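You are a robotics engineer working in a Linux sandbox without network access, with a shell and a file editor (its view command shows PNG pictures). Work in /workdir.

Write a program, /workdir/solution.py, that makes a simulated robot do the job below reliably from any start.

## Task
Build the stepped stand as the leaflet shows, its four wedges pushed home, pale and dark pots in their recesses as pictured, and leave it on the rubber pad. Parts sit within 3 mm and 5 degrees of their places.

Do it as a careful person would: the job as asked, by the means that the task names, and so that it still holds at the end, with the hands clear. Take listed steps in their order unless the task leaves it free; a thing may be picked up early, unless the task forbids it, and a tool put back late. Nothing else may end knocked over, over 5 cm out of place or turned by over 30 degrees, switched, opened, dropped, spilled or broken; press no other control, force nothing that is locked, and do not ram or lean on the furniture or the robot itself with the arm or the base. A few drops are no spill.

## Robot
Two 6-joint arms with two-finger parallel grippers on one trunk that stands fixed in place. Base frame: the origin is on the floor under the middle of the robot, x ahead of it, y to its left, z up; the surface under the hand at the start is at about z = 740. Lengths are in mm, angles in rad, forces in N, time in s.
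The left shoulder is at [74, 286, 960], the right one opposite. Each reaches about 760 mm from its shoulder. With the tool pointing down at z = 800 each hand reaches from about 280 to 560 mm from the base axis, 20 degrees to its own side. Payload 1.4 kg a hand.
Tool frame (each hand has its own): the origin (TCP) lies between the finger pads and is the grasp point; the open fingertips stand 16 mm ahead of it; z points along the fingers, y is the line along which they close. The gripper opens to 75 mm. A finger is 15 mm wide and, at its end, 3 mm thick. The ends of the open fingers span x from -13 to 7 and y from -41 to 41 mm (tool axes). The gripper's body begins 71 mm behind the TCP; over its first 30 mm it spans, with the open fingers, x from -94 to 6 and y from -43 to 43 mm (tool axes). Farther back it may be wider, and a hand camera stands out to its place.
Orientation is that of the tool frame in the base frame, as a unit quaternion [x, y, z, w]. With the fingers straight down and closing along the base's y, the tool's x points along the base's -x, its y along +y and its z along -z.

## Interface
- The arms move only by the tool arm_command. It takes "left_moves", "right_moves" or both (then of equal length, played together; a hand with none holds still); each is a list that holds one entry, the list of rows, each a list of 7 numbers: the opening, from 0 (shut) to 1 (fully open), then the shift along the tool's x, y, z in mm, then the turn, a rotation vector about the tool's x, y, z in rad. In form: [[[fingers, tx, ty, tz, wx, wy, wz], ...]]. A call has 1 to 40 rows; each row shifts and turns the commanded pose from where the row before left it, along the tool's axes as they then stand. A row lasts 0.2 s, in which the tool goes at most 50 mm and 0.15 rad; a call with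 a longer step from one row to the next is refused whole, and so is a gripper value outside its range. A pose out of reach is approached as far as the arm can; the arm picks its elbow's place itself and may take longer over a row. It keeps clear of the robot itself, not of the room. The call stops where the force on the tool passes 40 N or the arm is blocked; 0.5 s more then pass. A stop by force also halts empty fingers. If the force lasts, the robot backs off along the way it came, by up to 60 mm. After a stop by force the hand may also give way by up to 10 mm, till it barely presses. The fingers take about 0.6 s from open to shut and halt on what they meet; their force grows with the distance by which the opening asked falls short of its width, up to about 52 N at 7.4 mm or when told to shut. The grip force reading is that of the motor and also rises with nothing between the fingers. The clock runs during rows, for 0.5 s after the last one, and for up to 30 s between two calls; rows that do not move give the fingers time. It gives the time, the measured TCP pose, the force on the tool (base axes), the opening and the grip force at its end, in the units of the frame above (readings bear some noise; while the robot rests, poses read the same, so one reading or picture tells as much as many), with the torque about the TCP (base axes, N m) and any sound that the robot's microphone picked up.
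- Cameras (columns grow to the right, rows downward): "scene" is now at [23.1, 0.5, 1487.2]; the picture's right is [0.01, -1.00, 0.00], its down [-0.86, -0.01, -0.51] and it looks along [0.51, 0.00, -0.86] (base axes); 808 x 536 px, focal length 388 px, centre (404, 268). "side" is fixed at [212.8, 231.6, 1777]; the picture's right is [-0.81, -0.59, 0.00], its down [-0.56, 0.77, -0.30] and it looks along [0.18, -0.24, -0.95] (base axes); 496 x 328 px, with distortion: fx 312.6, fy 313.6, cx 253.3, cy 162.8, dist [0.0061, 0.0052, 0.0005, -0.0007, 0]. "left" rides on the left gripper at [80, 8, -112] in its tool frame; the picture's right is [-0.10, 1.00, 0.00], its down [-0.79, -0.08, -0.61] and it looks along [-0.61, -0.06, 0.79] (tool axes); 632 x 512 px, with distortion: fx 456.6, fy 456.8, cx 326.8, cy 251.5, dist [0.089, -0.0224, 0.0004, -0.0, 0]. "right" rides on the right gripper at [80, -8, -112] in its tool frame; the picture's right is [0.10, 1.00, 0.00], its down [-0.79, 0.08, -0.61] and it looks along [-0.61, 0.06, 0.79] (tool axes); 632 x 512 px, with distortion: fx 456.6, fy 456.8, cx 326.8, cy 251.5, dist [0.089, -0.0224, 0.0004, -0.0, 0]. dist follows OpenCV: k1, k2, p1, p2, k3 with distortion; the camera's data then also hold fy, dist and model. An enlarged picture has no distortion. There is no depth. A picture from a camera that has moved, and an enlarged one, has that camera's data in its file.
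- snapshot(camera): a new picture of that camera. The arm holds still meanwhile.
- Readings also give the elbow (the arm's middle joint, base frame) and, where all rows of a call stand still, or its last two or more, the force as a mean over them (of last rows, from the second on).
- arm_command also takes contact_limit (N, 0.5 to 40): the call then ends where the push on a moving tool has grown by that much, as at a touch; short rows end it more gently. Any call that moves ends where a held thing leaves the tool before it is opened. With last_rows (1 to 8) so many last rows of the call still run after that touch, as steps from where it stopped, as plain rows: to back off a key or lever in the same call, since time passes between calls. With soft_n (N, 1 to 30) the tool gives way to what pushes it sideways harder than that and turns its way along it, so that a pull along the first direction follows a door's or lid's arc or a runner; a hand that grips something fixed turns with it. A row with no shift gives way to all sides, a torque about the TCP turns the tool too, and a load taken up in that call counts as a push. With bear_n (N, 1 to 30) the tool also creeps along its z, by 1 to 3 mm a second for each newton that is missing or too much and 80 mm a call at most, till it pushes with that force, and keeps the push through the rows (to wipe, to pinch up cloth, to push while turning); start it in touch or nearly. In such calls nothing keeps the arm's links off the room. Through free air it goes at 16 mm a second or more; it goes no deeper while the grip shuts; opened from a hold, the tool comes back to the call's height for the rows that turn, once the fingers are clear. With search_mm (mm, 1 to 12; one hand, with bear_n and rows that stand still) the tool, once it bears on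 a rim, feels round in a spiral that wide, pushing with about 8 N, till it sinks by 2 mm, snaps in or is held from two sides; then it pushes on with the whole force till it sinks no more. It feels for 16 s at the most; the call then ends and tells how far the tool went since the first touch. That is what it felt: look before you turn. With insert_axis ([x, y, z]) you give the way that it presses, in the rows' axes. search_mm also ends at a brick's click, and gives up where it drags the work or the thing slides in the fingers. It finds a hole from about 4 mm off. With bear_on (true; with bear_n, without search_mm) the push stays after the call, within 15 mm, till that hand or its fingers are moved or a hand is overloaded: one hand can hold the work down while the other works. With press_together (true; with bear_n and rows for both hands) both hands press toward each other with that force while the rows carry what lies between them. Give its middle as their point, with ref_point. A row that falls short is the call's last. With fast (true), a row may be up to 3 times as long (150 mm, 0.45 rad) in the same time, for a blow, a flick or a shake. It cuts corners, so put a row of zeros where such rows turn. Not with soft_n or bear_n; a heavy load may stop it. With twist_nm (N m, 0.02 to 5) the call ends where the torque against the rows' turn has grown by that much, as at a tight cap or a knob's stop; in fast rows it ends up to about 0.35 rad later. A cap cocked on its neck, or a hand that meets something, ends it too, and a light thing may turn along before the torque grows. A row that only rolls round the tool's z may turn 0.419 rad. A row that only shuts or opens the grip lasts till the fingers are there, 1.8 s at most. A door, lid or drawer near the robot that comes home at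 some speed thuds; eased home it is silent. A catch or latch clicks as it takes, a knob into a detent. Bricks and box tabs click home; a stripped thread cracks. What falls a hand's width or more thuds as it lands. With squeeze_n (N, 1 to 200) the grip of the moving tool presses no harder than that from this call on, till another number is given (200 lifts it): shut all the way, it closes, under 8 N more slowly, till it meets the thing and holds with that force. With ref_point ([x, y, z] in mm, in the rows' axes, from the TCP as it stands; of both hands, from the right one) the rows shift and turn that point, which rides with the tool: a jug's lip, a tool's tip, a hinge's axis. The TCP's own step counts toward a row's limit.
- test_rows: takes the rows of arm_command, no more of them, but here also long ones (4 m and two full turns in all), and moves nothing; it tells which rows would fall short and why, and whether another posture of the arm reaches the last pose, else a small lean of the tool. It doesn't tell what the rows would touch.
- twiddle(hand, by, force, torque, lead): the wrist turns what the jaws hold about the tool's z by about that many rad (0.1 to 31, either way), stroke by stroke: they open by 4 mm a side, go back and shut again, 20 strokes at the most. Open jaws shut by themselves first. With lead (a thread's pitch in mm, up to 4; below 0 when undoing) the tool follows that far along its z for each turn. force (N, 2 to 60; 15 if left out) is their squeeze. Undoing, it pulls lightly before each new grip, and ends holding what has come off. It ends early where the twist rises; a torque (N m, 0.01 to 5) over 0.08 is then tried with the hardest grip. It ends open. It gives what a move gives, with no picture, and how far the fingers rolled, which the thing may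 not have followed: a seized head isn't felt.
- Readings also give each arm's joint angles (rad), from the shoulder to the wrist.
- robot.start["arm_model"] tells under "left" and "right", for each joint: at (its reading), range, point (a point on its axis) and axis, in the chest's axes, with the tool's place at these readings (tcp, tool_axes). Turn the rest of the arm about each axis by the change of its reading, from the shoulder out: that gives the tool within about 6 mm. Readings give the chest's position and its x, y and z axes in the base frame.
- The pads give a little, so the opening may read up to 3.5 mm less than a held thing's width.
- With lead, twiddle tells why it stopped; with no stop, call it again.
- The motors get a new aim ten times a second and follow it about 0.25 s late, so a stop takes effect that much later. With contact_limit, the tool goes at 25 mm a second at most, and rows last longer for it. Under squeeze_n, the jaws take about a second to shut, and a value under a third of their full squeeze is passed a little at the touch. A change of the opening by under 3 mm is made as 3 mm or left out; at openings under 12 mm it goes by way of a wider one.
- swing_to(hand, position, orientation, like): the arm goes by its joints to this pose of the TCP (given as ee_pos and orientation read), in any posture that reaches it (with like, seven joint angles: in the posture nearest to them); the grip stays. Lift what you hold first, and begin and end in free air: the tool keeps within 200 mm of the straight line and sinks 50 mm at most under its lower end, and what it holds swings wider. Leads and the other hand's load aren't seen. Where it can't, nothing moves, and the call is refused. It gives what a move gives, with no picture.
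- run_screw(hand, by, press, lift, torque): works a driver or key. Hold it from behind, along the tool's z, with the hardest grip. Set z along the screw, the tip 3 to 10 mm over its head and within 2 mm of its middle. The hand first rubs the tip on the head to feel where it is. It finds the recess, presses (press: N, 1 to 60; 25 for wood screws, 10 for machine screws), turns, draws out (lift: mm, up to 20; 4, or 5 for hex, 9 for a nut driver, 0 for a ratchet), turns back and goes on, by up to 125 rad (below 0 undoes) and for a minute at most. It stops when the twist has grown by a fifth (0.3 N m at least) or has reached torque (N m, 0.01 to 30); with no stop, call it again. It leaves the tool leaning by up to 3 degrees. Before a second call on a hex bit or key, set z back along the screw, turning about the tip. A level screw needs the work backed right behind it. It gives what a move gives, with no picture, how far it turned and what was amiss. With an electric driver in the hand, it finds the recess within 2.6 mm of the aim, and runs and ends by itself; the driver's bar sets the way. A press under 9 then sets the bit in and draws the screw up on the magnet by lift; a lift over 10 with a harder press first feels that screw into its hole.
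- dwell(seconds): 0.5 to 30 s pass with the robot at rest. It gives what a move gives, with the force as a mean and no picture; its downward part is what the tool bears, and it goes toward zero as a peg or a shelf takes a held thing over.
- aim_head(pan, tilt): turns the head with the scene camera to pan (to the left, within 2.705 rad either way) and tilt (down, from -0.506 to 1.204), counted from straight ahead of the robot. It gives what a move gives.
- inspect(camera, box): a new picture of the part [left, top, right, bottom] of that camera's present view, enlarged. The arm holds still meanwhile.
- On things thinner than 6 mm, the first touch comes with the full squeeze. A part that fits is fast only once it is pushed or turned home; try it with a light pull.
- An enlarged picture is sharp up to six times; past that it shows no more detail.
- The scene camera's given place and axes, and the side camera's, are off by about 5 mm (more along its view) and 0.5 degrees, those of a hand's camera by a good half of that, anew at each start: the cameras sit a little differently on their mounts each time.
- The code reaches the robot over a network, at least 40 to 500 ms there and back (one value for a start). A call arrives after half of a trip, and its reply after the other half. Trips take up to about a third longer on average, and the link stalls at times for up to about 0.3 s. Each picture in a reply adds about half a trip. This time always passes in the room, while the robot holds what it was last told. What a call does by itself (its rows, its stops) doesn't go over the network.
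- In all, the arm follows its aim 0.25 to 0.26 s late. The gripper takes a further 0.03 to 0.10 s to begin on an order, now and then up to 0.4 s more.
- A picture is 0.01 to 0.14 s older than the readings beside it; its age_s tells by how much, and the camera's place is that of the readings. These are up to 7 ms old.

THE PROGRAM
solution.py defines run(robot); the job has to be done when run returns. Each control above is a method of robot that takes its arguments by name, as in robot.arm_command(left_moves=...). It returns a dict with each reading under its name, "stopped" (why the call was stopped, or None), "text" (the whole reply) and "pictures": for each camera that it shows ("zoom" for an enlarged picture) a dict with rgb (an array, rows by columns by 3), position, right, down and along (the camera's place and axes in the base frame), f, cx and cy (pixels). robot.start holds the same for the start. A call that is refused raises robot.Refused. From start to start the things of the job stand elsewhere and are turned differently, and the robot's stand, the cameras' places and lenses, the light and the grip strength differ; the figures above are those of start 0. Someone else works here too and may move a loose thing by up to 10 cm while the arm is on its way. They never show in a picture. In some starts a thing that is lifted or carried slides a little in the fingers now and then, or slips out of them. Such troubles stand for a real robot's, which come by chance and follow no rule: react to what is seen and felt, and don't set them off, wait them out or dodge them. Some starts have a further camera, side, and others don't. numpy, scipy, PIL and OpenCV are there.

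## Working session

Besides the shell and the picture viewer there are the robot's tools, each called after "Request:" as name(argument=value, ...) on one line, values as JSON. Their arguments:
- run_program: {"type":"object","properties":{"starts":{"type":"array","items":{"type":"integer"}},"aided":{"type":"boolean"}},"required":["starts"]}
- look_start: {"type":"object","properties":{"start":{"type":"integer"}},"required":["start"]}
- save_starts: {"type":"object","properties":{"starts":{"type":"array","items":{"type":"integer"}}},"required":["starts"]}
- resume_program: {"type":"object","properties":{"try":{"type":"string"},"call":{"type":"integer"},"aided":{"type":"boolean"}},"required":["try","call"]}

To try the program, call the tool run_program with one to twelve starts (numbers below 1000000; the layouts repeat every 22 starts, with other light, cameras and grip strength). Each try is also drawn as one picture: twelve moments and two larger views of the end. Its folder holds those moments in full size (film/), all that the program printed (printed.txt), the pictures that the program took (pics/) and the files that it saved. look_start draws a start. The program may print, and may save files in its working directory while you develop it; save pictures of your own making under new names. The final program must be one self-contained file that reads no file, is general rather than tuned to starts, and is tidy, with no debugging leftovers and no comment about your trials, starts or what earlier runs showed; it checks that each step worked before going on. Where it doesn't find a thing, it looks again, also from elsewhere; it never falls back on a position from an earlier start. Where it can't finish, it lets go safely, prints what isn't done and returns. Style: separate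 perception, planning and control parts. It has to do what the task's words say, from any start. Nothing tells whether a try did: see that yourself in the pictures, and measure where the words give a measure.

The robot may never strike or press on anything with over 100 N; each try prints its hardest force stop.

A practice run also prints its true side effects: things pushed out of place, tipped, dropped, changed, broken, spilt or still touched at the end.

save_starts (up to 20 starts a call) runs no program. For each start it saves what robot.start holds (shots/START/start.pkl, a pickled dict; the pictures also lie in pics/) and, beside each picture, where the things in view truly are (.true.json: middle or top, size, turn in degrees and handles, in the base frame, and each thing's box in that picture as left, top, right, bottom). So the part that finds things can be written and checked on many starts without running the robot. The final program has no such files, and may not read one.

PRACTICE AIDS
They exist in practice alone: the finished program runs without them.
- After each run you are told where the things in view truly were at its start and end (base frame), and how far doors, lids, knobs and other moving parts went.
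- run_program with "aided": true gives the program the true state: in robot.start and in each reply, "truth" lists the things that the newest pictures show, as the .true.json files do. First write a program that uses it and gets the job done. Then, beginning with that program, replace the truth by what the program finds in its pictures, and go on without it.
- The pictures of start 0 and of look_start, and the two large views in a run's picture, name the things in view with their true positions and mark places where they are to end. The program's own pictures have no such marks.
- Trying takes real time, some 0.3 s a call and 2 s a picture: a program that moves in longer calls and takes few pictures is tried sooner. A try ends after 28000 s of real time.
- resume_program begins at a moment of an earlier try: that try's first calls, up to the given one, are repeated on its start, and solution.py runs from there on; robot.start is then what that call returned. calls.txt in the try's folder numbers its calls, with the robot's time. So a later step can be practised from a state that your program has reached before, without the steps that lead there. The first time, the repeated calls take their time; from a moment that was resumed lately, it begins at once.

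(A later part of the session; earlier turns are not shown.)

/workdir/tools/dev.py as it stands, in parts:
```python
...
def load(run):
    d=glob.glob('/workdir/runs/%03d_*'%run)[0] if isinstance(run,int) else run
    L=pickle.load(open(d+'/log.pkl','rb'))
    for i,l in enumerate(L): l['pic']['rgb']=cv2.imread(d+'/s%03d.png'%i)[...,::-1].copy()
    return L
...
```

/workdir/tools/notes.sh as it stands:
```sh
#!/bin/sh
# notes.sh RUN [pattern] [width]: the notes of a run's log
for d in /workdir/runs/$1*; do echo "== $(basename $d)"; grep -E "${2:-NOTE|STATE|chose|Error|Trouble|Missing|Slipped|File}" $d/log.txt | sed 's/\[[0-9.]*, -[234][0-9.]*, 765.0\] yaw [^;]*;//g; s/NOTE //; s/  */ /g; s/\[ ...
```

```bash
cd /workdir && awk '/> second_board/{f=1} f' runs/035_start5/log.txt | grep -v "took\|fit [0-9]*[13579] " | cut -c1-260 | sed 's/  */ /g; s/\[ /[/g' | sed -n 28,110p
```

```text
[165 253s] route [[352.0, -297.0, 976.0], [337.0, -117.0, 1006.0], [374.0, 77.0, 861.0]] 6.3s
[166 267s] r 31 at [372.3 77.8 861. ] miss [1.3 -1.1 -0.2] F [-1.8 -1.8 -2. ] o 11.50
[168 267s] fit 90 0.4s 602/0.81 827/0.71 | hand 187/0.84 d[0.8 -0.7 0.5] [0.3 0.7 -0.5]; board 187/0.84 d[-0.6 -0.2 0.1] [-0.2 0.2 0. ]
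[169 270s] r 4 at [371.6 78.3 849.9] miss [2.2 -1.7 -0.2] F [-0.8 -1.2 -0.8] o 11.50
[170 271s] r 3 at [371.8 78.3 850.3] miss [2.1 -1.7 -0.6] F [0. -0.3 -1.1] o 11.50
[171 272s] r 3 at [372.6 77.4 850.1] miss [1.3 -0.7 -0.3] F [0.9 1.2 -0.2] o 11.50
[172 274s] r 3 at [373.4 76.6 850. ] miss [0.4 0. -0.2] F [-0.5 0.7 0. ] o 11.50
[173 275s] r 5 at [374.2 76.2 848.7] miss [-0.4 0.5 -4.9] F [-0.3 1.3 3.5] o 11.50
[173 275s] > let_go right
[174 276s] r 2 at [374.4 76.2 848.8] miss [-0.1 0. -0.1] F [-0.6 -0.5 -0.8] o 11.50
[175 277s] r 1 at [374.7 76.6 848.9] miss [-0.4 -0.4 -0.3] F [1.4 0.2 0.4] o 29.50
[176 280s] r 7 at [374.9 76.2 890.4] miss [-0.2 0.5 3.5] F [0.1 -0.2 -1.2] o 29.50
[176 280s] > choose right board 
[176 280s] chose (array([28., 0., 88.]), 'lean 35', 'merit -0.8') 0.0s
[176 280s] > take right board 
[176 280s] > route 
[176 280s] route [[314.0, -28.0, 973.0], [372.0, -149.0, 895.0]] 0.2s
[177 284s] r 16 at [370.8 -148.2 893.1] miss [1.4 -0.6 1.6] F [0.6 0. -1.1] o 29.50
[178 284s] fit 92 0.2s 525/0.80 | hand 0/0.00 d[-1.1 0.2 -0.4] [0. 0.2 0.1]; board 61/0.54 d[0.2 -1.1 -0.1] [0.7 0. -0. ]
[179 286s] r 5 at [372.8 -150. 867.4] miss [0.3 -1.4 -2. ] F [-0.1 -0.1 1.5] o 29.50
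[180 287s] r 3 at [373.2 -151.9 865. ] miss [-0. 0.5 0.4] F [-0.4 0.7 -0.5] o 29.50
[181 287s] fit 94 0.2s 824/0.81 | hand 0/0.00 d[-0.1 -0.2 -0.1] [0. -0.1 0.1]; board 130/0.68 d[-0.2 1.2 -0.5] [0.2 0.2 -0.4]
[182 289s] r 4 at [373.5 -151.3 850.6] miss [-0.2 0.6 0.7] F [-0.4 0.3 0.6] o 29.50
[183 291s] r 3 at [374. -151.1 847.7] miss [-0.6 0.4 1. ] F [-0.4 0.2 0.5] o 29.50
[184 292s] r 3 at [372.8 -151.9 847.3] miss [0.5 1.2 1.5] F [-0.4 0.4 -0.7] o 29.50
[185 293s] r 3 at [372.6 -151.2 848.5] miss [0.8 0.5 0.3] F [0.2 -0.2 0.2] o 29.50
[186 295s] r 3 at [372.9 -150.2 848.8] miss [0.4 -0.5 -0. ] F [-0.5 -0.2 -0.8] o 29.50
[187 296s] r 1 at [373.4 -149.8 849.1] miss [-0.1 -0.9 -0.4] F [1.4 -0.1 -0.1] o 11.50
[187 296s] > choose left board 
[187 296s] chose (array([28., 0., 88.]), 'lean 35', 'merit -0.8') 0.0s
[187 296s] > take left board 
[187 296s] > route 
[187 296s] route [[374.0, 76.0, 895.0]] 0.0s
[188 300s] l 17 at [372.2 77.9 894.3] miss [1.6 -1.9 0.7] F [-1.2 1.2 -0.2] o 30.00
[189 300s] fit 96 0.2s 459/0.84 | hand 0/0.00 d[-1.9 0.9 -0.2] [0.1 0.3 0.3]; board 117/0.81 d[0.1 0. -0. ] [-0.6 0. 0. ]
[190 302s] l 5 at [372.9 77.3 866. ] miss [1.1 -0.3 -0.1] F [-0.2 0.2 -0.1] o 30.00
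[191 302s] fit 98 0.2s 624/0.77 | hand 0/0.00 d[-0. -0.3 -1. ] [0.1 0.1 0. ]; board 139/0.75 d[0.8 0. -0.1] [0. 0.1 0. ]
[192 304s] l 4 at [373.9 76.1 852.6] miss [1. 0.9 -0.3] F [0.4 0.6 -0.3] o 30.00
[193 306s] l 3 at [374.3 77. 850.5] miss [0.6 -0. -0.7] F [-0.3 -0.2 0.6] o 30.00
[194 306s] l 1 at [374.2 77.8 849.5] miss [0.7 -0.8 0.4] F [-0.3 1.2 0.5] o 11.50
[195 306s] fit 100 0.1s 468/0.95 | stretcher 251/0.96 d[-0.7 -0.1 -1. ] [-0. -1. -0.]; stretcher 217/0.94 d[0.2 -0.1 -0.9] [-0.1 -0.3 0.2]
[196 310s] r 9 at [373.4 -155.6 849.1] miss [0.3 -1.6 -3.5] F [0.1 0.8 1.8] o 11.50
[198 310s] fit 102 0.4s 686/0.84 823/0.60 | hand 260/0.76 d[0.4 -0.1 0. ] [0.1 -0.2 -0. ]; board 260/0.76 d[-0.1 -0.7 -0.4] [-0.3 0.1 -0.2]; stretcher 269/0.28 d[-1. -1.1 2.5] [0.2 -0.2 0.7]; stretcher 368/0.88 d[0. -1. 4.1] [2.8 -0.2 0.1]
[198 310s] NOTE tilt [2.4 0. 1.4] [352. -152. 744.2] [281.6 55.5 760.7] [408.5 63.4 760.6] [-5.6 -1. 0.4] [-5.6 -0.9 -0.5]
[199 314s] r 10 at [373.5 -164.5 848.6] miss [0.3 0.1 -2.8] F [-2.6 0.8 2.9] o 11.50
[201 314s] fit 104 0.4s 686/0.70 859/0.66 | hand 279/0.75 d[-0.1 0.1 -0. ] [0. -0.1 -0. ]; board 279/0.75 d[0.1 0. -0.1] [0. -0. -0.]; stretcher 273/0.96 d[0.1 -3.5 6. ] [3.3 -0.1 -0.1]; stretcher 355/0.23 d[-0.2 -0.3 2.9] [-0.7 -0.3 -0.2]
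[201 314s] NOTE tilt [6.8 0.1 1.7] [352.3 -152.8 744.5] [282.5 56.3 771.9] [407.9 64.1 776.8] [-6.9 -1.2 -0.1] [-5.8 -1.3 -0.6]
[203 314s] fit 106 0.4s 540/0.76 1163/0.86 | hand 243/0.82 d[1.2 -0.1 0.1] [-0.1 -0.4 0.2]; board 243/0.82 d[-2.2 -0.6 -0.1] [-0.5 0.6 0.1]; stretcher 269/0.83 d[0. 0. 0.] [0. 0. -0.]; stretcher 329/0.82 d[-0.3 0.2 0.8] [0.2 0. -0. ]
[204 318s] l 6 at [366.2 79.5 856.8] miss [-2.3 -8. -3.5] F [0.7 0.9 0.8] o 11.50
[205 320s] l 3 at [363.3 69.3 855.6] miss [0.5 2.3 -2.3] F [1.1 0.9 2.8] o 11.50
[206 321s] l 3 at [363.7 68.4 854.3] miss [0.1 3.2 -1. ] F [-0.6 0.6 1.4] o 11.50
[207 322s] l 3 at [364.3 68.9 853.6] miss [-0.5 2.6 -0.3] F [0.1 0.2 1.7] o 11.50
[208 325s] l 8 at [365.4 68.3 853.3] miss [-1.2 -0.4 -0. ] F [0.3 1.3 1.5] o 11.50
[210 325s] fit 108 0.4s 511/0.72 1006/0.88 | hand 146/0.84 d[-0.3 0.5 -0.1] [0. 0.1 0.2]; board 146/0.84 d[-2.1 0.4 0.7] [0.2 1.3 -0. ]; stretcher 261/0.96 d[0.2 -0. 0.1] [0. 0. -0.]; stretcher 310/0.80 d[0.3 0. -0.1] [0.1 0.1 -0. ]
[210 325s] NOTE line [-0.5 -0. 0.9] -2.32
[211 328s] l 8 at [364. 68.6 854.4] miss [0.3 -0.7 -1.3] F [0. 1.5 1.8] o 11.50
[213 328s] fit 110 0.4s 492/0.73 1001/0.88 | hand 136/0.85 d[-0.6 0. 0.2] [-0.1 0. -0. ]; board 136/0.85 d[-1.7 0.2 0.6] [0.1 0.9 -0. ]; stretcher 260/0.97 d[0. -0. 0.] [0. 0. -0.]; stretcher 308/0.81 d[0.1 0. -0. ] [0. 0. 0.]
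[213 328s] NOTE line [-0.8 -0. 2. ] -2.17
[214 332s] l 8 at [365. 68.8 853.7] miss [-0.7 -0.9 -0.7] F [1.4 2.2 1.9] o 11.50
[216 332s] fit 112 0.4s 482/0.72 996/0.89 | hand 129/0.85 d[-0.2 -0.1 -0. ] [0. 0. 0.1]; board 129/0.85 d[-1.9 0.1 0.6] [0. 1.1 -0.1]; stretcher 260/0.97 d[0. -0. 0.] [0. 0. -0.]; stretcher 309/0.80 d[-0. 0.1 0.1] [0.1 0. 0. ]
[216 332s] NOTE line [-0.5 -0. 1.3] -2.37
[217 336s] l 8 at [365. 69.3 853.9] miss [-0.7 -1.3 -1. ] F [0.6 1.6 1.6] o 11.50
[219 336s] fit 114 0.4s 465/0.71 980/0.88 | hand 119/0.81 d[0.2 0.1 -0.1] [0. 0.1 0.1]; board 119/0.81 d[-2.3 0.1 0.8] [0. 1.3 -0. ]; stretcher 260/0.96 d[0. -0. 0.] [0. 0. -0.]; stretcher 302/0.79 d[0. 0.1 0. ] [0. -0. 0.]
[219 336s] NOTE line [-0.7 -0. 1.5] -2.90
[220 340s] l 8 at [364.7 68.7 852.8] miss [-0.4 -0.7 -0.1] F [0.5 1. 0.6] o 11.50
[222 340s] fit 116 0.4s 449/0.71 964/0.88 | hand 119/0.82 d[-0.3 -0.1 -0.4] [-0. -0.1 0. ]; board 119/0.82 d[-1.8 0.1 0.4] [0.1 0.8 0. ]; stretcher 260/0.96 d[0. 0. 0.] [0. 0. -0.]; stretcher 290/0.80 d[0.1 0.1 -0.1] [0. -0. 0.]
[222 340s] NOTE line [-0.6 -0. 0.8] -2.37
[223 343s] l 6 at [364.4 64.9 852.7] miss [0.9 -1.7 -0. ] F [-0.8 1.9 1.8] o 11.50
[223 343s] NOTE drive 0.00 1.04 [-0.2 -0. -0.1] [-0.8 1.9 1.8]
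[224 345s] l 6 at [364.3 64.9 852.2] miss [1.3 -5.1 0.4] F [-0.3 1.8 0.1] o 11.50
[224 345s] NOTE drive 0.00 0.91 [-0.5 -0. -0.5] [-0.3 1.8 0.1]
[225 346s] l 5 at [362.4 59.2 850. ] miss [3. 2.8 2.6] F [1.8 2.4 1. ] o 11.50
[225 346s] NOTE drive 3.00 7.40 [-3.9 -0.3 -2.5] [1.8 2.4 1. ]
[226 348s] l 5 at [363. 56.6 849.5] miss [3.1 -1.1 3.2] F [0.8 4.8 1.6] o 11.50
[226 348s] NOTE drive 3.00 8.69 [-3.7 -0.2 -2.9] [0.8 4.8 1.6]
[227 350s] l 5 at [361.5 49.8 848.9] miss [4.7 4.4 3.8] F [-0.9 6.9 0.1] o 11.50
[227 350s] NOTE drive 6.00 17.26 [-6.4 -0.4 -3.4] [-0.9 6.9 0.1]
[228 352s] l 5 at [361.4 48.9 848.4] miss [5. 3.1 4.2] F [-0.6 7.9 0.5] o 11.50
[228 352s] NOTE drive 6.00 17.94 [-6.6 -0.4 -3.9] [-0.6 7.9 0.5]
[229 353s] l 5 at [362. 52.8 848.2] miss [4.6 -2.6 4.4] F [-1.8 2.9 0.7] o 11.50
[231 353s] fit 118 0.4s 461/0.55 1008/0.50 | hand 102/0.74 d[0.1 0.5 -0.2] [0. 0.2 0.3]; board 102/0.74 d[-1.7 0.1 0.5] [0. 1. -0.3]; stretcher 248/0.29 d[-0.8 0. -0.3] [-0. -0. 0.1]; stretcher 268/0.21 d[-0.7 -0.7 -0.6] [-0. -0. -0.]
[231 353s] NOTE driven 12.46 [355.0, -172.0, 847.0] yaw 4.0 tilt 95 z [744.0, 949.0]; [342.0, 50.0, 847.0] yaw 4.0 tilt 91 z [744.0, 949.0];
[232 357s] l 9 at [357.4 51.6 851.7] miss [-0.4 -9.4 1.2] F [1.3 2.7 2.9] o 11.50
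```

```bash
cd /workdir && for d in runs/035_start* runs/034_start6; do echo $d $(stat -c '%y' $(ls -tr $d/f0*.jpg $d/f1*.jpg $d/f[2-9]*.jpg 2>/dev/null| head -1) | cut -c12-19) $(stat -c '%y' $d/log.txt | cut -c12-19) $(tail -1 $d/log.txt); done; ls runs/035_start5 | grep -v '^f[0-9]' | head -20; nproc; free -g | head -2; du -sh runs; df -h /workdir | tail -1
```

```text
runs/035_start0 00:51:12 00:56:14 [135 211s] cpu 31
runs/035_start13 00:51:11 00:53:56 [102 142s] cpu 22
runs/035_start3 00:51:11 01:06:14 [350 475s] cpu 81
runs/035_start5 00:51:10 01:01:27 [251 387s] cpu 59
runs/034_start6 00:07:37 00:19:09 [655 1044s] cpu 76
calls.txt
film
film.png
log.txt
moves.pkl
pics
printed.txt
solution.py
state_0.pkl
state_151.pkl
state_246.pkl
state_250.pkl
state_251.pkl
state_28.pkl
state_37.pkl
state_55.pkl
state_98.pkl
truths.pkl
2
               total        used        free      shared  buff/cache   available
Mem:               3           0           3           0           0           3
1.8G	runs
/dev/vda        252G  3.3G   78G   5% /
```

```bash
cd /workdir && grep STATE runs/034_start6/log.txt | head -30;  grep STATE runs/035_start5/log.txt; head -c 600 runs/035_start5/calls.txt; python3 - <<'E'
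import pickle
t=pickle.load(open('runs/035_start5/truths.pkl','rb'))
print(t[60][0], t[60][2]); 
x=t[60][3]; x=x.get('things',x) if isinstance(x,dict) else x
for a in x:
    if 'stretch' in a['name'] or 'board' in a['name']: print(a)
E
```

```text
[324 0s] STATE wedge 324
[387 604s] STATE wedge 387
[456 728s] STATE shelves 456
[456 728s] STATE shelf 456
[505 795s] STATE shelf 505
[537 844s] STATE shelf 537
[578 920s] STATE sign 578
[630 1006s] STATE pots 630
[631 1006s] STATE pot 631
[655 1044s] STATE pot 655
[0 0s] STATE g step 0
[28 28s] STATE g step 1
[37 62s] STATE g step 2
[55 87s] STATE g 59.50 step 3
[98 153s] STATE g -64.50 step 4
[151 230s] STATE g step 5
[246 387s] STATE g step 6
[250 387s] STATE g -1 0 step 7
1 2.2 s arm_command
2 4.5 s arm_command
3 5.7 s aim_head
4 5.9 s snapshot
5 9.6 s arm_command
6 10.5 s arm_command
7 10.7 s snapshot
8 11.8 s arm_command
9 12.0 s snapshot
10 13.2 s arm_command
11 13.4 s snapshot
12 16.9 s arm_command
13 20.1 s arm_command
14 21.0 s arm_command
15 21.2 s snapshot
16 22.4 s arm_command
17 22.5 s snapshot
18 23.7 s arm_command
19 23.9 s snapshot
20 27.3 s arm_command
21 28.5 s aim_head
22 28.7 s snapshot
23 29.0 s inspect
24 29.2 s inspect
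25 29.5 s inspect
26 29.8 s inspect
27 30.1 s inspect
28 30.3 s inspect
29 45.1 s arm_command
30 45.3 s snapshot
31 51.0 s a167 right
{'name': 'stepped side board', 'centre': [353.0, -153.0, 847.0], 'size': [211.0, 205.0, 12.0], 'yaw': 1.0, 'tilt': 89, 'foot_top_z': [744.0, 949.0]}
{'name': 'stepped side board', 'centre': [353.0, 75.0, 857.0], 'size': [211.0, 205.0, 12.0], 'yaw': 0.0, 'tilt': 89, 'foot_top_z': [755.0, 960.0]}
{'name': 'tenoned stretcher', 'centre': [412.0, -64.0, 763.0], 'size': [248.0, 32.0, 12.0], 'yaw': -90.0, 'tilt': 6, 'foot_top_z': [744.0, 782.0]}
{'name': 'tenoned stretcher', 'centre': [287.0, -68.0, 763.0], 'size': [248.0, 32.0, 12.0], 'yaw': -89.0, 'tilt': 6, 'foot_top_z': [744.0, 783.0]}
```

```bash
cd /workdir && tools/notes.sh 035_start3 "NOTE (tilt|line|drive|home|lowered)" 170 | head -60; grep -B6 -A6 "meet the other" runs/035_start13/log.txt | cut -c1-220
```

```text
== 035_start3
[72 113s] line [-1.2 0. -0.2] -2.82
[73 116s] drive 0.00 2.38 [0.6 -0. -0.2] [-0.4 2. -0.4]
[74 117s] drive 0.00 6.65 [0.5 -0. -0.6] [-0.5 0.9 0. ]
[75 119s] drive 0.00 11.02 [0.5 -0. 0.2] [-0.7 1.3 0.1]
[76 121s] drive 0.00 15.25 [-0.3 -0. -1. ] [-0.9 0.4 0.1]
[77 123s] drive 0.00 15.98 [0.2 -0. -0.7] [-1. 0.9 0.2]
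[78 124s] drive 3.00 21.30 [-1.7 -0. 2.1] [0.9 0.6 -1. ]
[79 126s] drive 3.00 21.36 [-1.5 -0. 2.1] [-0.4 0.5 -1.7]
[82 127s] driven 18.53 [363.0, -90.0, 767.0] yaw -90.0 tilt 3 z [755.0, 779.0]; [570.0, 92.0, 746.0] yaw -90.0 tilt 0 z [740.0, 752.0];
[83 131s] home [60.1 -38.4 30. ] [-0.3 2.4 -0.2]
[86 133s] lowered [59.9 -37.6 31. ] [-0.1 0.7 1.5]
[116 175s] line [-0.3 0. 1.2] -2.78
[119 178s] line [-0.2 0. 1. ] -2.18
[122 182s] line [0.8 0. 0.9] -2.19
[125 185s] line [0.2 0. 0.5] -1.15
[126 187s] drive 0.00 5.44 [-0.9 0. 0.4] [-0.5 0.6 0.3]
[127 189s] drive 0.00 11.79 [-0.8 -0. 0.8] [0. 1.3 -0.3]
[128 191s] drive 0.00 17.02 [-0.3 -0. 0. ] [-0.5 1.7 0.2]
[129 193s] drive 0.00 17.07 [-0.4 -0. -0. ] [0.6 1.4 -0.5]
[130 194s] drive 3.00 19.83 [-1.7 -0. 1.4] [0.2 1.3 -0.8]
[131 196s] drive 3.00 20.30 [-2. 0. 1.6] [-1.4 0.9 -1.4]
[134 197s] driven 19.31 [363.0, -115.0, 763.0] yaw -90.0 tilt 6 z [744.0, 783.0]; [240.0, -91.0, 765.0] yaw -90.0 tilt 4 z [752.0, 779.0];
[135 201s] home [-64.1 -37.3 29.8] [-1.5 3.8 0.9]
[138 203s] lowered [-64.4 -37.3 32.1] [-0.8 3.2 3.9]
[187 282s] tilt [2.7 0. -0.2] [297.8 -208.7 744.8] [234.4 -0. 760.1] [356.7 0.2 762.9] [-6.4 -1. 0.1] [-5.3 -1. 0.6]
[190 286s] tilt [7.1 0. 0. ] [297.8 -209.3 745.2] [234.6 -2.6 773.7] [356.6 -2.2 778.5] [-6.9 -1.2 -0.1] [-5.6 -1.1 0.4]
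[198 294s] line [-1.4 -0. 0.1] -3.59
[201 297s] line [-1.5 -0. 0.7] -2.64
[204 301s] line [-1.5 -0. 0.8] -2.30
[207 304s] line [-1.7 -0. 0.6] -2.58
[208 307s] drive 0.00 -0.58 [0.3 0. -1. ] [-0.4 1.8 2.4]
[209 309s] drive 0.00 -0.33 [0.3 0. -0.9] [-0.6 3.1 2.2]
[210 311s] drive 3.00 2.91 [-1.4 -0. -1.4] [0. 4.8 2.5]
[211 312s] drive 3.00 2.54 [-1.2 -0. -1.4] [0.2 5.9 0.9]
[214 314s] driven -0.29 [305.0, -215.0, 846.0] yaw 1.0 tilt 97 z [744.0, 949.0]; [300.0, 9.0, 850.0] yaw 1.0 tilt 91 z [744.0, 956.0];
[221 322s] line [-1.7 -0. -0.3] -0.20
[224 326s] line [-1.7 -0. -0.2] -0.14
[227 329s] line [-1.8 -0. 0. ] -0.19
[230 332s] line [-2.2 -0. 0.2] 0.15
[233 336s] line [-1.7 -0. 0.1] 0.22
[234 339s] drive 0.00 0.75 [-1.9 -0. -0. ] [-1.3 2.2 3. ]
[235 340s] drive 3.00 2.98 [-2.6 -0. -0.5] [-2.3 5. 1.9]
[236 342s] drive 3.00 3.34 [-1.7 -0. -0.6] [-1.2 5.2 3.5]
[239 343s] driven 0.82 [305.0, -216.0, 846.0] yaw 1.0 tilt 97 z [744.0, 949.0]; [300.0, 8.0, 851.0] yaw 0.0 tilt 91 z [744.0, 957.0];
[245 351s] line [-0. 0. -1.6] -4.33
[248 354s] line [-0.7 -0. -0.3] -3.09
[249 357s] drive 0.00 -1.72 [-0.6 -0. 0.4] [-0.6 0.9 0.4]
[250 358s] drive 3.00 2.55 [-0.5 -0. 0.5] [-1.2 4.9 0.3]
[251 360s] drive 3.00 2.23 [-0.4 -0. 0.5] [-0.5 5.4 0.1]
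[254 361s] driven -0.17 [305.0, -216.0, 846.0] yaw 1.0 tilt 97 z [744.0, 949.0]; [301.0, 9.0, 852.0] yaw 1.0 tilt 91 z [744.0, 959.0];
[261 370s] line [0.8 0. 1.8] -1.65
[264 373s] line [0.3 0. 2.3] -1.05
[267 376s] line [0.6 0. 1.6] -0.60
[270 379s] line [0.6 0. 1.2] -1.00
[273 383s] line [0.4 0. 1.4] -0.86
[276 386s] line [0.9 0. 0.4] -0.66
[277 389s] drive 0.00 0.11 [1.5 0. -1.2] [0.2 1.5 2.8]
[278 391s] drive 3.00 2.33 [-0.2 -0. -1.6] [-0.5 3.9 1.9]
[279 392s] drive 3.00 2.48 [-0.3 -0. -1.6] [0.1 4.8 2.5]
[34 55s]   r 12 at [ 315.1 -234.3  993.3] miss [0.6 0.9 0.7] F [-0.4 -0.1 -0.7] o 14.00
[35 55s]   fit 37 0.2s 666/0.74 | hand 0/0.00 d[ 1.7 -6.5 -0.7] [ 1.6  0.9 -3. ]
[35 55s]   fit 38 0.2s 666/0.74 | hand 0/0.00 d[ 1.7 -6.5 -0.7] [ 1.6  0.9 -3. ]
[35 55s]   took calm 37
[35 55s] > route 
[35 55s]   route [[316.0, -183.0, 944.0]] 0.0s
[36 57s]   r 6 at [ 315.8 -194.6  955.9] miss [ -0.1  11.2 -11.9] F [1.  0.5 0.3] o 14.00 right hand out of reach, approached as far as the arm can: row 3 (row 3: the arm would meet the other arm; short by 4.0 mm and 0.0
[37 57s]   fit 39 0.1s 546/0.66 | hand 0/0.00 d[ 0.4 -0.3  0.8] [ 0.1 -0.  -0.3]
[37 57s]   fit 40 0.1s 546/0.66 | hand 0/0.00 d[ 0.4 -0.3  0.8] [ 0.1 -0.  -0.3]
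[37 57s]   took calm 39
[37 57s] > attempt 
[37 57s] STATE g step 2
[37 57s] > first_board
```

```bash
cd /workdir && ls shots | head -30; python3 - <<'E'
import pickle,glob
for f in sorted(glob.glob('shots/*/start.pkl')):
    s=pickle.load(open(f,'rb')); print(f.split('/')[1], s['left_ee_pos'], s['right_ee_pos'], [round(v,2) for v in s['left_joint angles']][:5], 'side' in s['pictures'])
E
cat tools/dry.py | head -60; cat tools/mont.py | head -20
```

```text
0
1
10
11
12
13
14
15
16
17
18
19
2
3
4
5
6
7
8
9
0 [270.3, 44.2, 954.7] [330.0, -217.2, 991.1] [0.79, 0.34, 0.0, 1.53, 1.27] True
1 [272.5, 7.7, 955.2] [360.1, -349.4, 953.6] [0.85, 0.45, 0.0, 1.36, 1.32] True
10 [274.2, -4.1, 954.8] [330.8, -299.7, 953.8] [0.87, 0.49, 0.0, 1.31, 1.33] True
11 [272.1, 25.5, 954.7] [314.4, -239.0, 978.6] [0.82, 0.4, 0.0, 1.45, 1.29] True
12 [272.6, 22.8, 954.3] [346.1, -391.3, 953.7] [0.83, 0.41, 0.0, 1.43, 1.3] True
13 [270.1, -38.9, 955.5] [322.8, -436.7, 954.1] [0.93, 0.61, 0.0, 1.13, 1.4] True
14 [273.4, -3.7, 954.9] [305.8, -402.2, 954.1] [0.87, 0.49, 0.0, 1.31, 1.33] True
15 [272.1, 27.8, 954.9] [307.6, -248.0, 984.7] [0.82, 0.39, 0.0, 1.46, 1.29] True
16 [273.1, 10.3, 983.3] [336.6, -321.2, 988.5] [0.85, 0.45, 0.0, 1.25, 1.43] True
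17 [271.5, 8.6, 980.8] [270.5, -329.2, 954.2] [0.85, 0.46, 0.0, 1.26, 1.42] True
18 [263.4, 72.4, 992.2] [324.9, -224.4, 980.3] [0.74, 0.24, 0.0, 1.5, 1.39] True
19 [309.8, 366.1, 953.8] [275.4, -283.5, 954.0] [-0.21, 0.12, 0.0, 1.8, 1.22] True
2 [307.3, 375.3, 953.5] [296.5, -261.0, 954.1] [-0.25, 0.12, 0.0, 1.81, 1.22] True
3 [271.9, -4.7, 974.3] [264.0, -292.1, 1015.0] [0.87, 0.51, 0.0, 1.2, 1.44] True
4 [292.4, 414.3, 952.7] [310.1, -241.8, 1001.6] [-0.39, 0.1, 0.0, 1.83, 1.21] True
5 [306.3, 377.8, 951.3] [293.1, -316.6, 1025.8] [-0.26, 0.12, 0.0, 1.82, 1.21] True
6 [269.8, 39.2, 954.6] [293.7, -263.1, 1004.4] [0.8, 0.35, 0.0, 1.51, 1.28] True
7 [300.6, 392.3, 952.0] [283.4, -274.0, 954.1] [-0.31, 0.11, 0.0, 1.82, 1.21] True
8 [298.2, 401.8, 952.4] [311.7, -241.8, 1012.4] [-0.34, 0.11, 0.0, 1.82, 1.21] True
9 [273.8, 4.5, 954.9] [312.1, -339.3, 954.2] [0.85, 0.47, 0.0, 1.35, 1.32] True
"""Plans the whole job on a layout without physics or pictures."""
from fake import *
import traceback
TRUE=lambda w:''
LOGS=[]
def play(self,poses,**k):
    if any(self.posture(T) is None for T in poses): raise Trouble('a place is out of reach')
    sl=min(self.slack(T) for T in poses)
    if sl<0.02: LOGS.append('slack %.2f %s'%(sl,self.side))
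    put(self,poses[-1]); self.opening=self.opening if self.held else self.order; self.refresh()
Arm.play=play
def set_fingers(self,w):
    self.order=w; self.opening=w if w else self._w; self.refresh()
Arm.set_fingers=set_fingers
_take=Hands.take
def take(self,arm,part,g,*a): arm._w=g.width; LOGS.append('%s%s%.0f/%.0f'%(arm.side[0],part.name[:2],np.degrees(np.arccos(-g.T[2,2])),g.merit)); _take(self,arm,part,g,*a)
Hands.take=take
_rake=Hands.slide
def rake(self,arm,part,g,T,pinch): LOGS.append('R%s%.0f/%.0f'%('IM' if pinch else 'AKE',np.linalg.norm(T[:3,3]-part.T[:3,3]),np.degrees(np.arccos(-g.T[2,2])))); _rake(self,arm,part,g,T,pinch)
Hands.slide=rake
Hands.insert=lambda self,arm,j,m:(self.bring(arm,j.path(-5)),self.bring(arm,j.path(j.home)))
Eyes.look=Eyes.check=lambda *a,**k:True
Job.review=Job.watch=Job.find_wedges=Job.survey=lambda *a:None
def dry(st,seed=None):
    job=fake(st); w=job.world; rng=np.random.default_rng(seed or 0); LOGS.clear()
    for a in job.rig.arms: a.order=a.opening
    job.boards=sorted(w.of(BOARD),key=lambda b:-b.T[1,3]); job.stand=Body('stand',None,w.pad.T@pose((-10,-14,0)))
    pots=[]
    for b in w.of(LEAFLET): b.T=pose((max(b.T[0,3],max(s.T[0,3] for s in w.of(STRETCHER) )+45),*b.T[1:3,3]))
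    for b in w.of(POT):
        w.parts.remove(b)
        if seed is None and all(np.linalg.norm(b.T[:3,3]-o.T[:3,3])>65 for o in pots): pots.append(b)
    while len(pots)<6:
        T=w.pad.T@pose((rng.uniform(-134,325),rng.uniform(-414,-156),-4),rot(Z*rng.uniform(-.8,.8)))
        if np.linalg.norm(T[:2,3]-(74,-286))<655 and all(np.linalg.norm(T[:3,3]-o.T[:3,3])>75 for o in pots) and Obstacles([b for b in w.things()+w.fences if b.shape is not TABLE]).clearance([(POT,T,0)],9)>(3 if T[1,3]-w.pad.T[1,3]<-390 else 8): pots.append(Body('pot',POT,T))
    w.parts+=pots; job.pale=[pots[i] for i in rng.permutation(6)[:3]]; job.sort_pots=lambda:None
    t=time.time()
    try: job.run(); res='ok'
    except Exception as e: res='FAIL step %d %s %r'%(job.done,traceback.extract_tb(e.__traceback__)[-1].name,e)
    print(st,seed,np.round(w.pad.T[:2,3]),'%.0fs'%(time.time()-t),res,' '.join(LOGS) if '-v' in sys.argv or res!='ok' else ' '.join(l for l in LOGS if l[0] in 'Rs' or l[1:3]=='po'),flush=True)
    return job
if __name__=='__main__':
    for a in sys.argv[1:]:
        if a!='-v': dry(*map(int,a.split(':')))
import sys, cv2, numpy as np
def mont(ims, out, cols=2, scale=1.0, gain=1.0):
    ims=[cv2.imread(i) if isinstance(i,str) else i for i in ims]
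    ims=[cv2.resize(i,None,fx=scale,fy=scale,interpolation=cv2.INTER_AREA if scale<1 else cv2.INTER_CUBIC) for i in ims]
    H=max(i.shape[0] for i in ims); W=max(i.shape[1] for i in ims)
    rows=(len(ims)+cols-1)//cols
    o=np.zeros((rows*H,cols*W,3),np.uint8)
    for k,i in enumerate(ims):
        o[k//cols*H:k//cols*H+i.shape[0],k%cols*W:k%cols*W+i.shape[1]]=i
    if gain!=1: o=np.clip(255*(o/255.)**(1/gain),0,255).astype(np.uint8)
    cv2.imwrite(out,o)
if __name__=="__main__":
    mont(sys.argv[5:],sys.argv[1],int(sys.argv[2]),float(sys.argv[3]),float(sys.argv[4]))
```

```bash
cd /workdir && python3 tools/mont.py /tmp/m.png 2 1.0 1.0 runs/035_start5/f107_0.jpg runs/035_start5/f107_1.jpg runs/035_start5/f103_0.jpg runs/035_start5/f103_1.jpg
```

```text
(no output)
```

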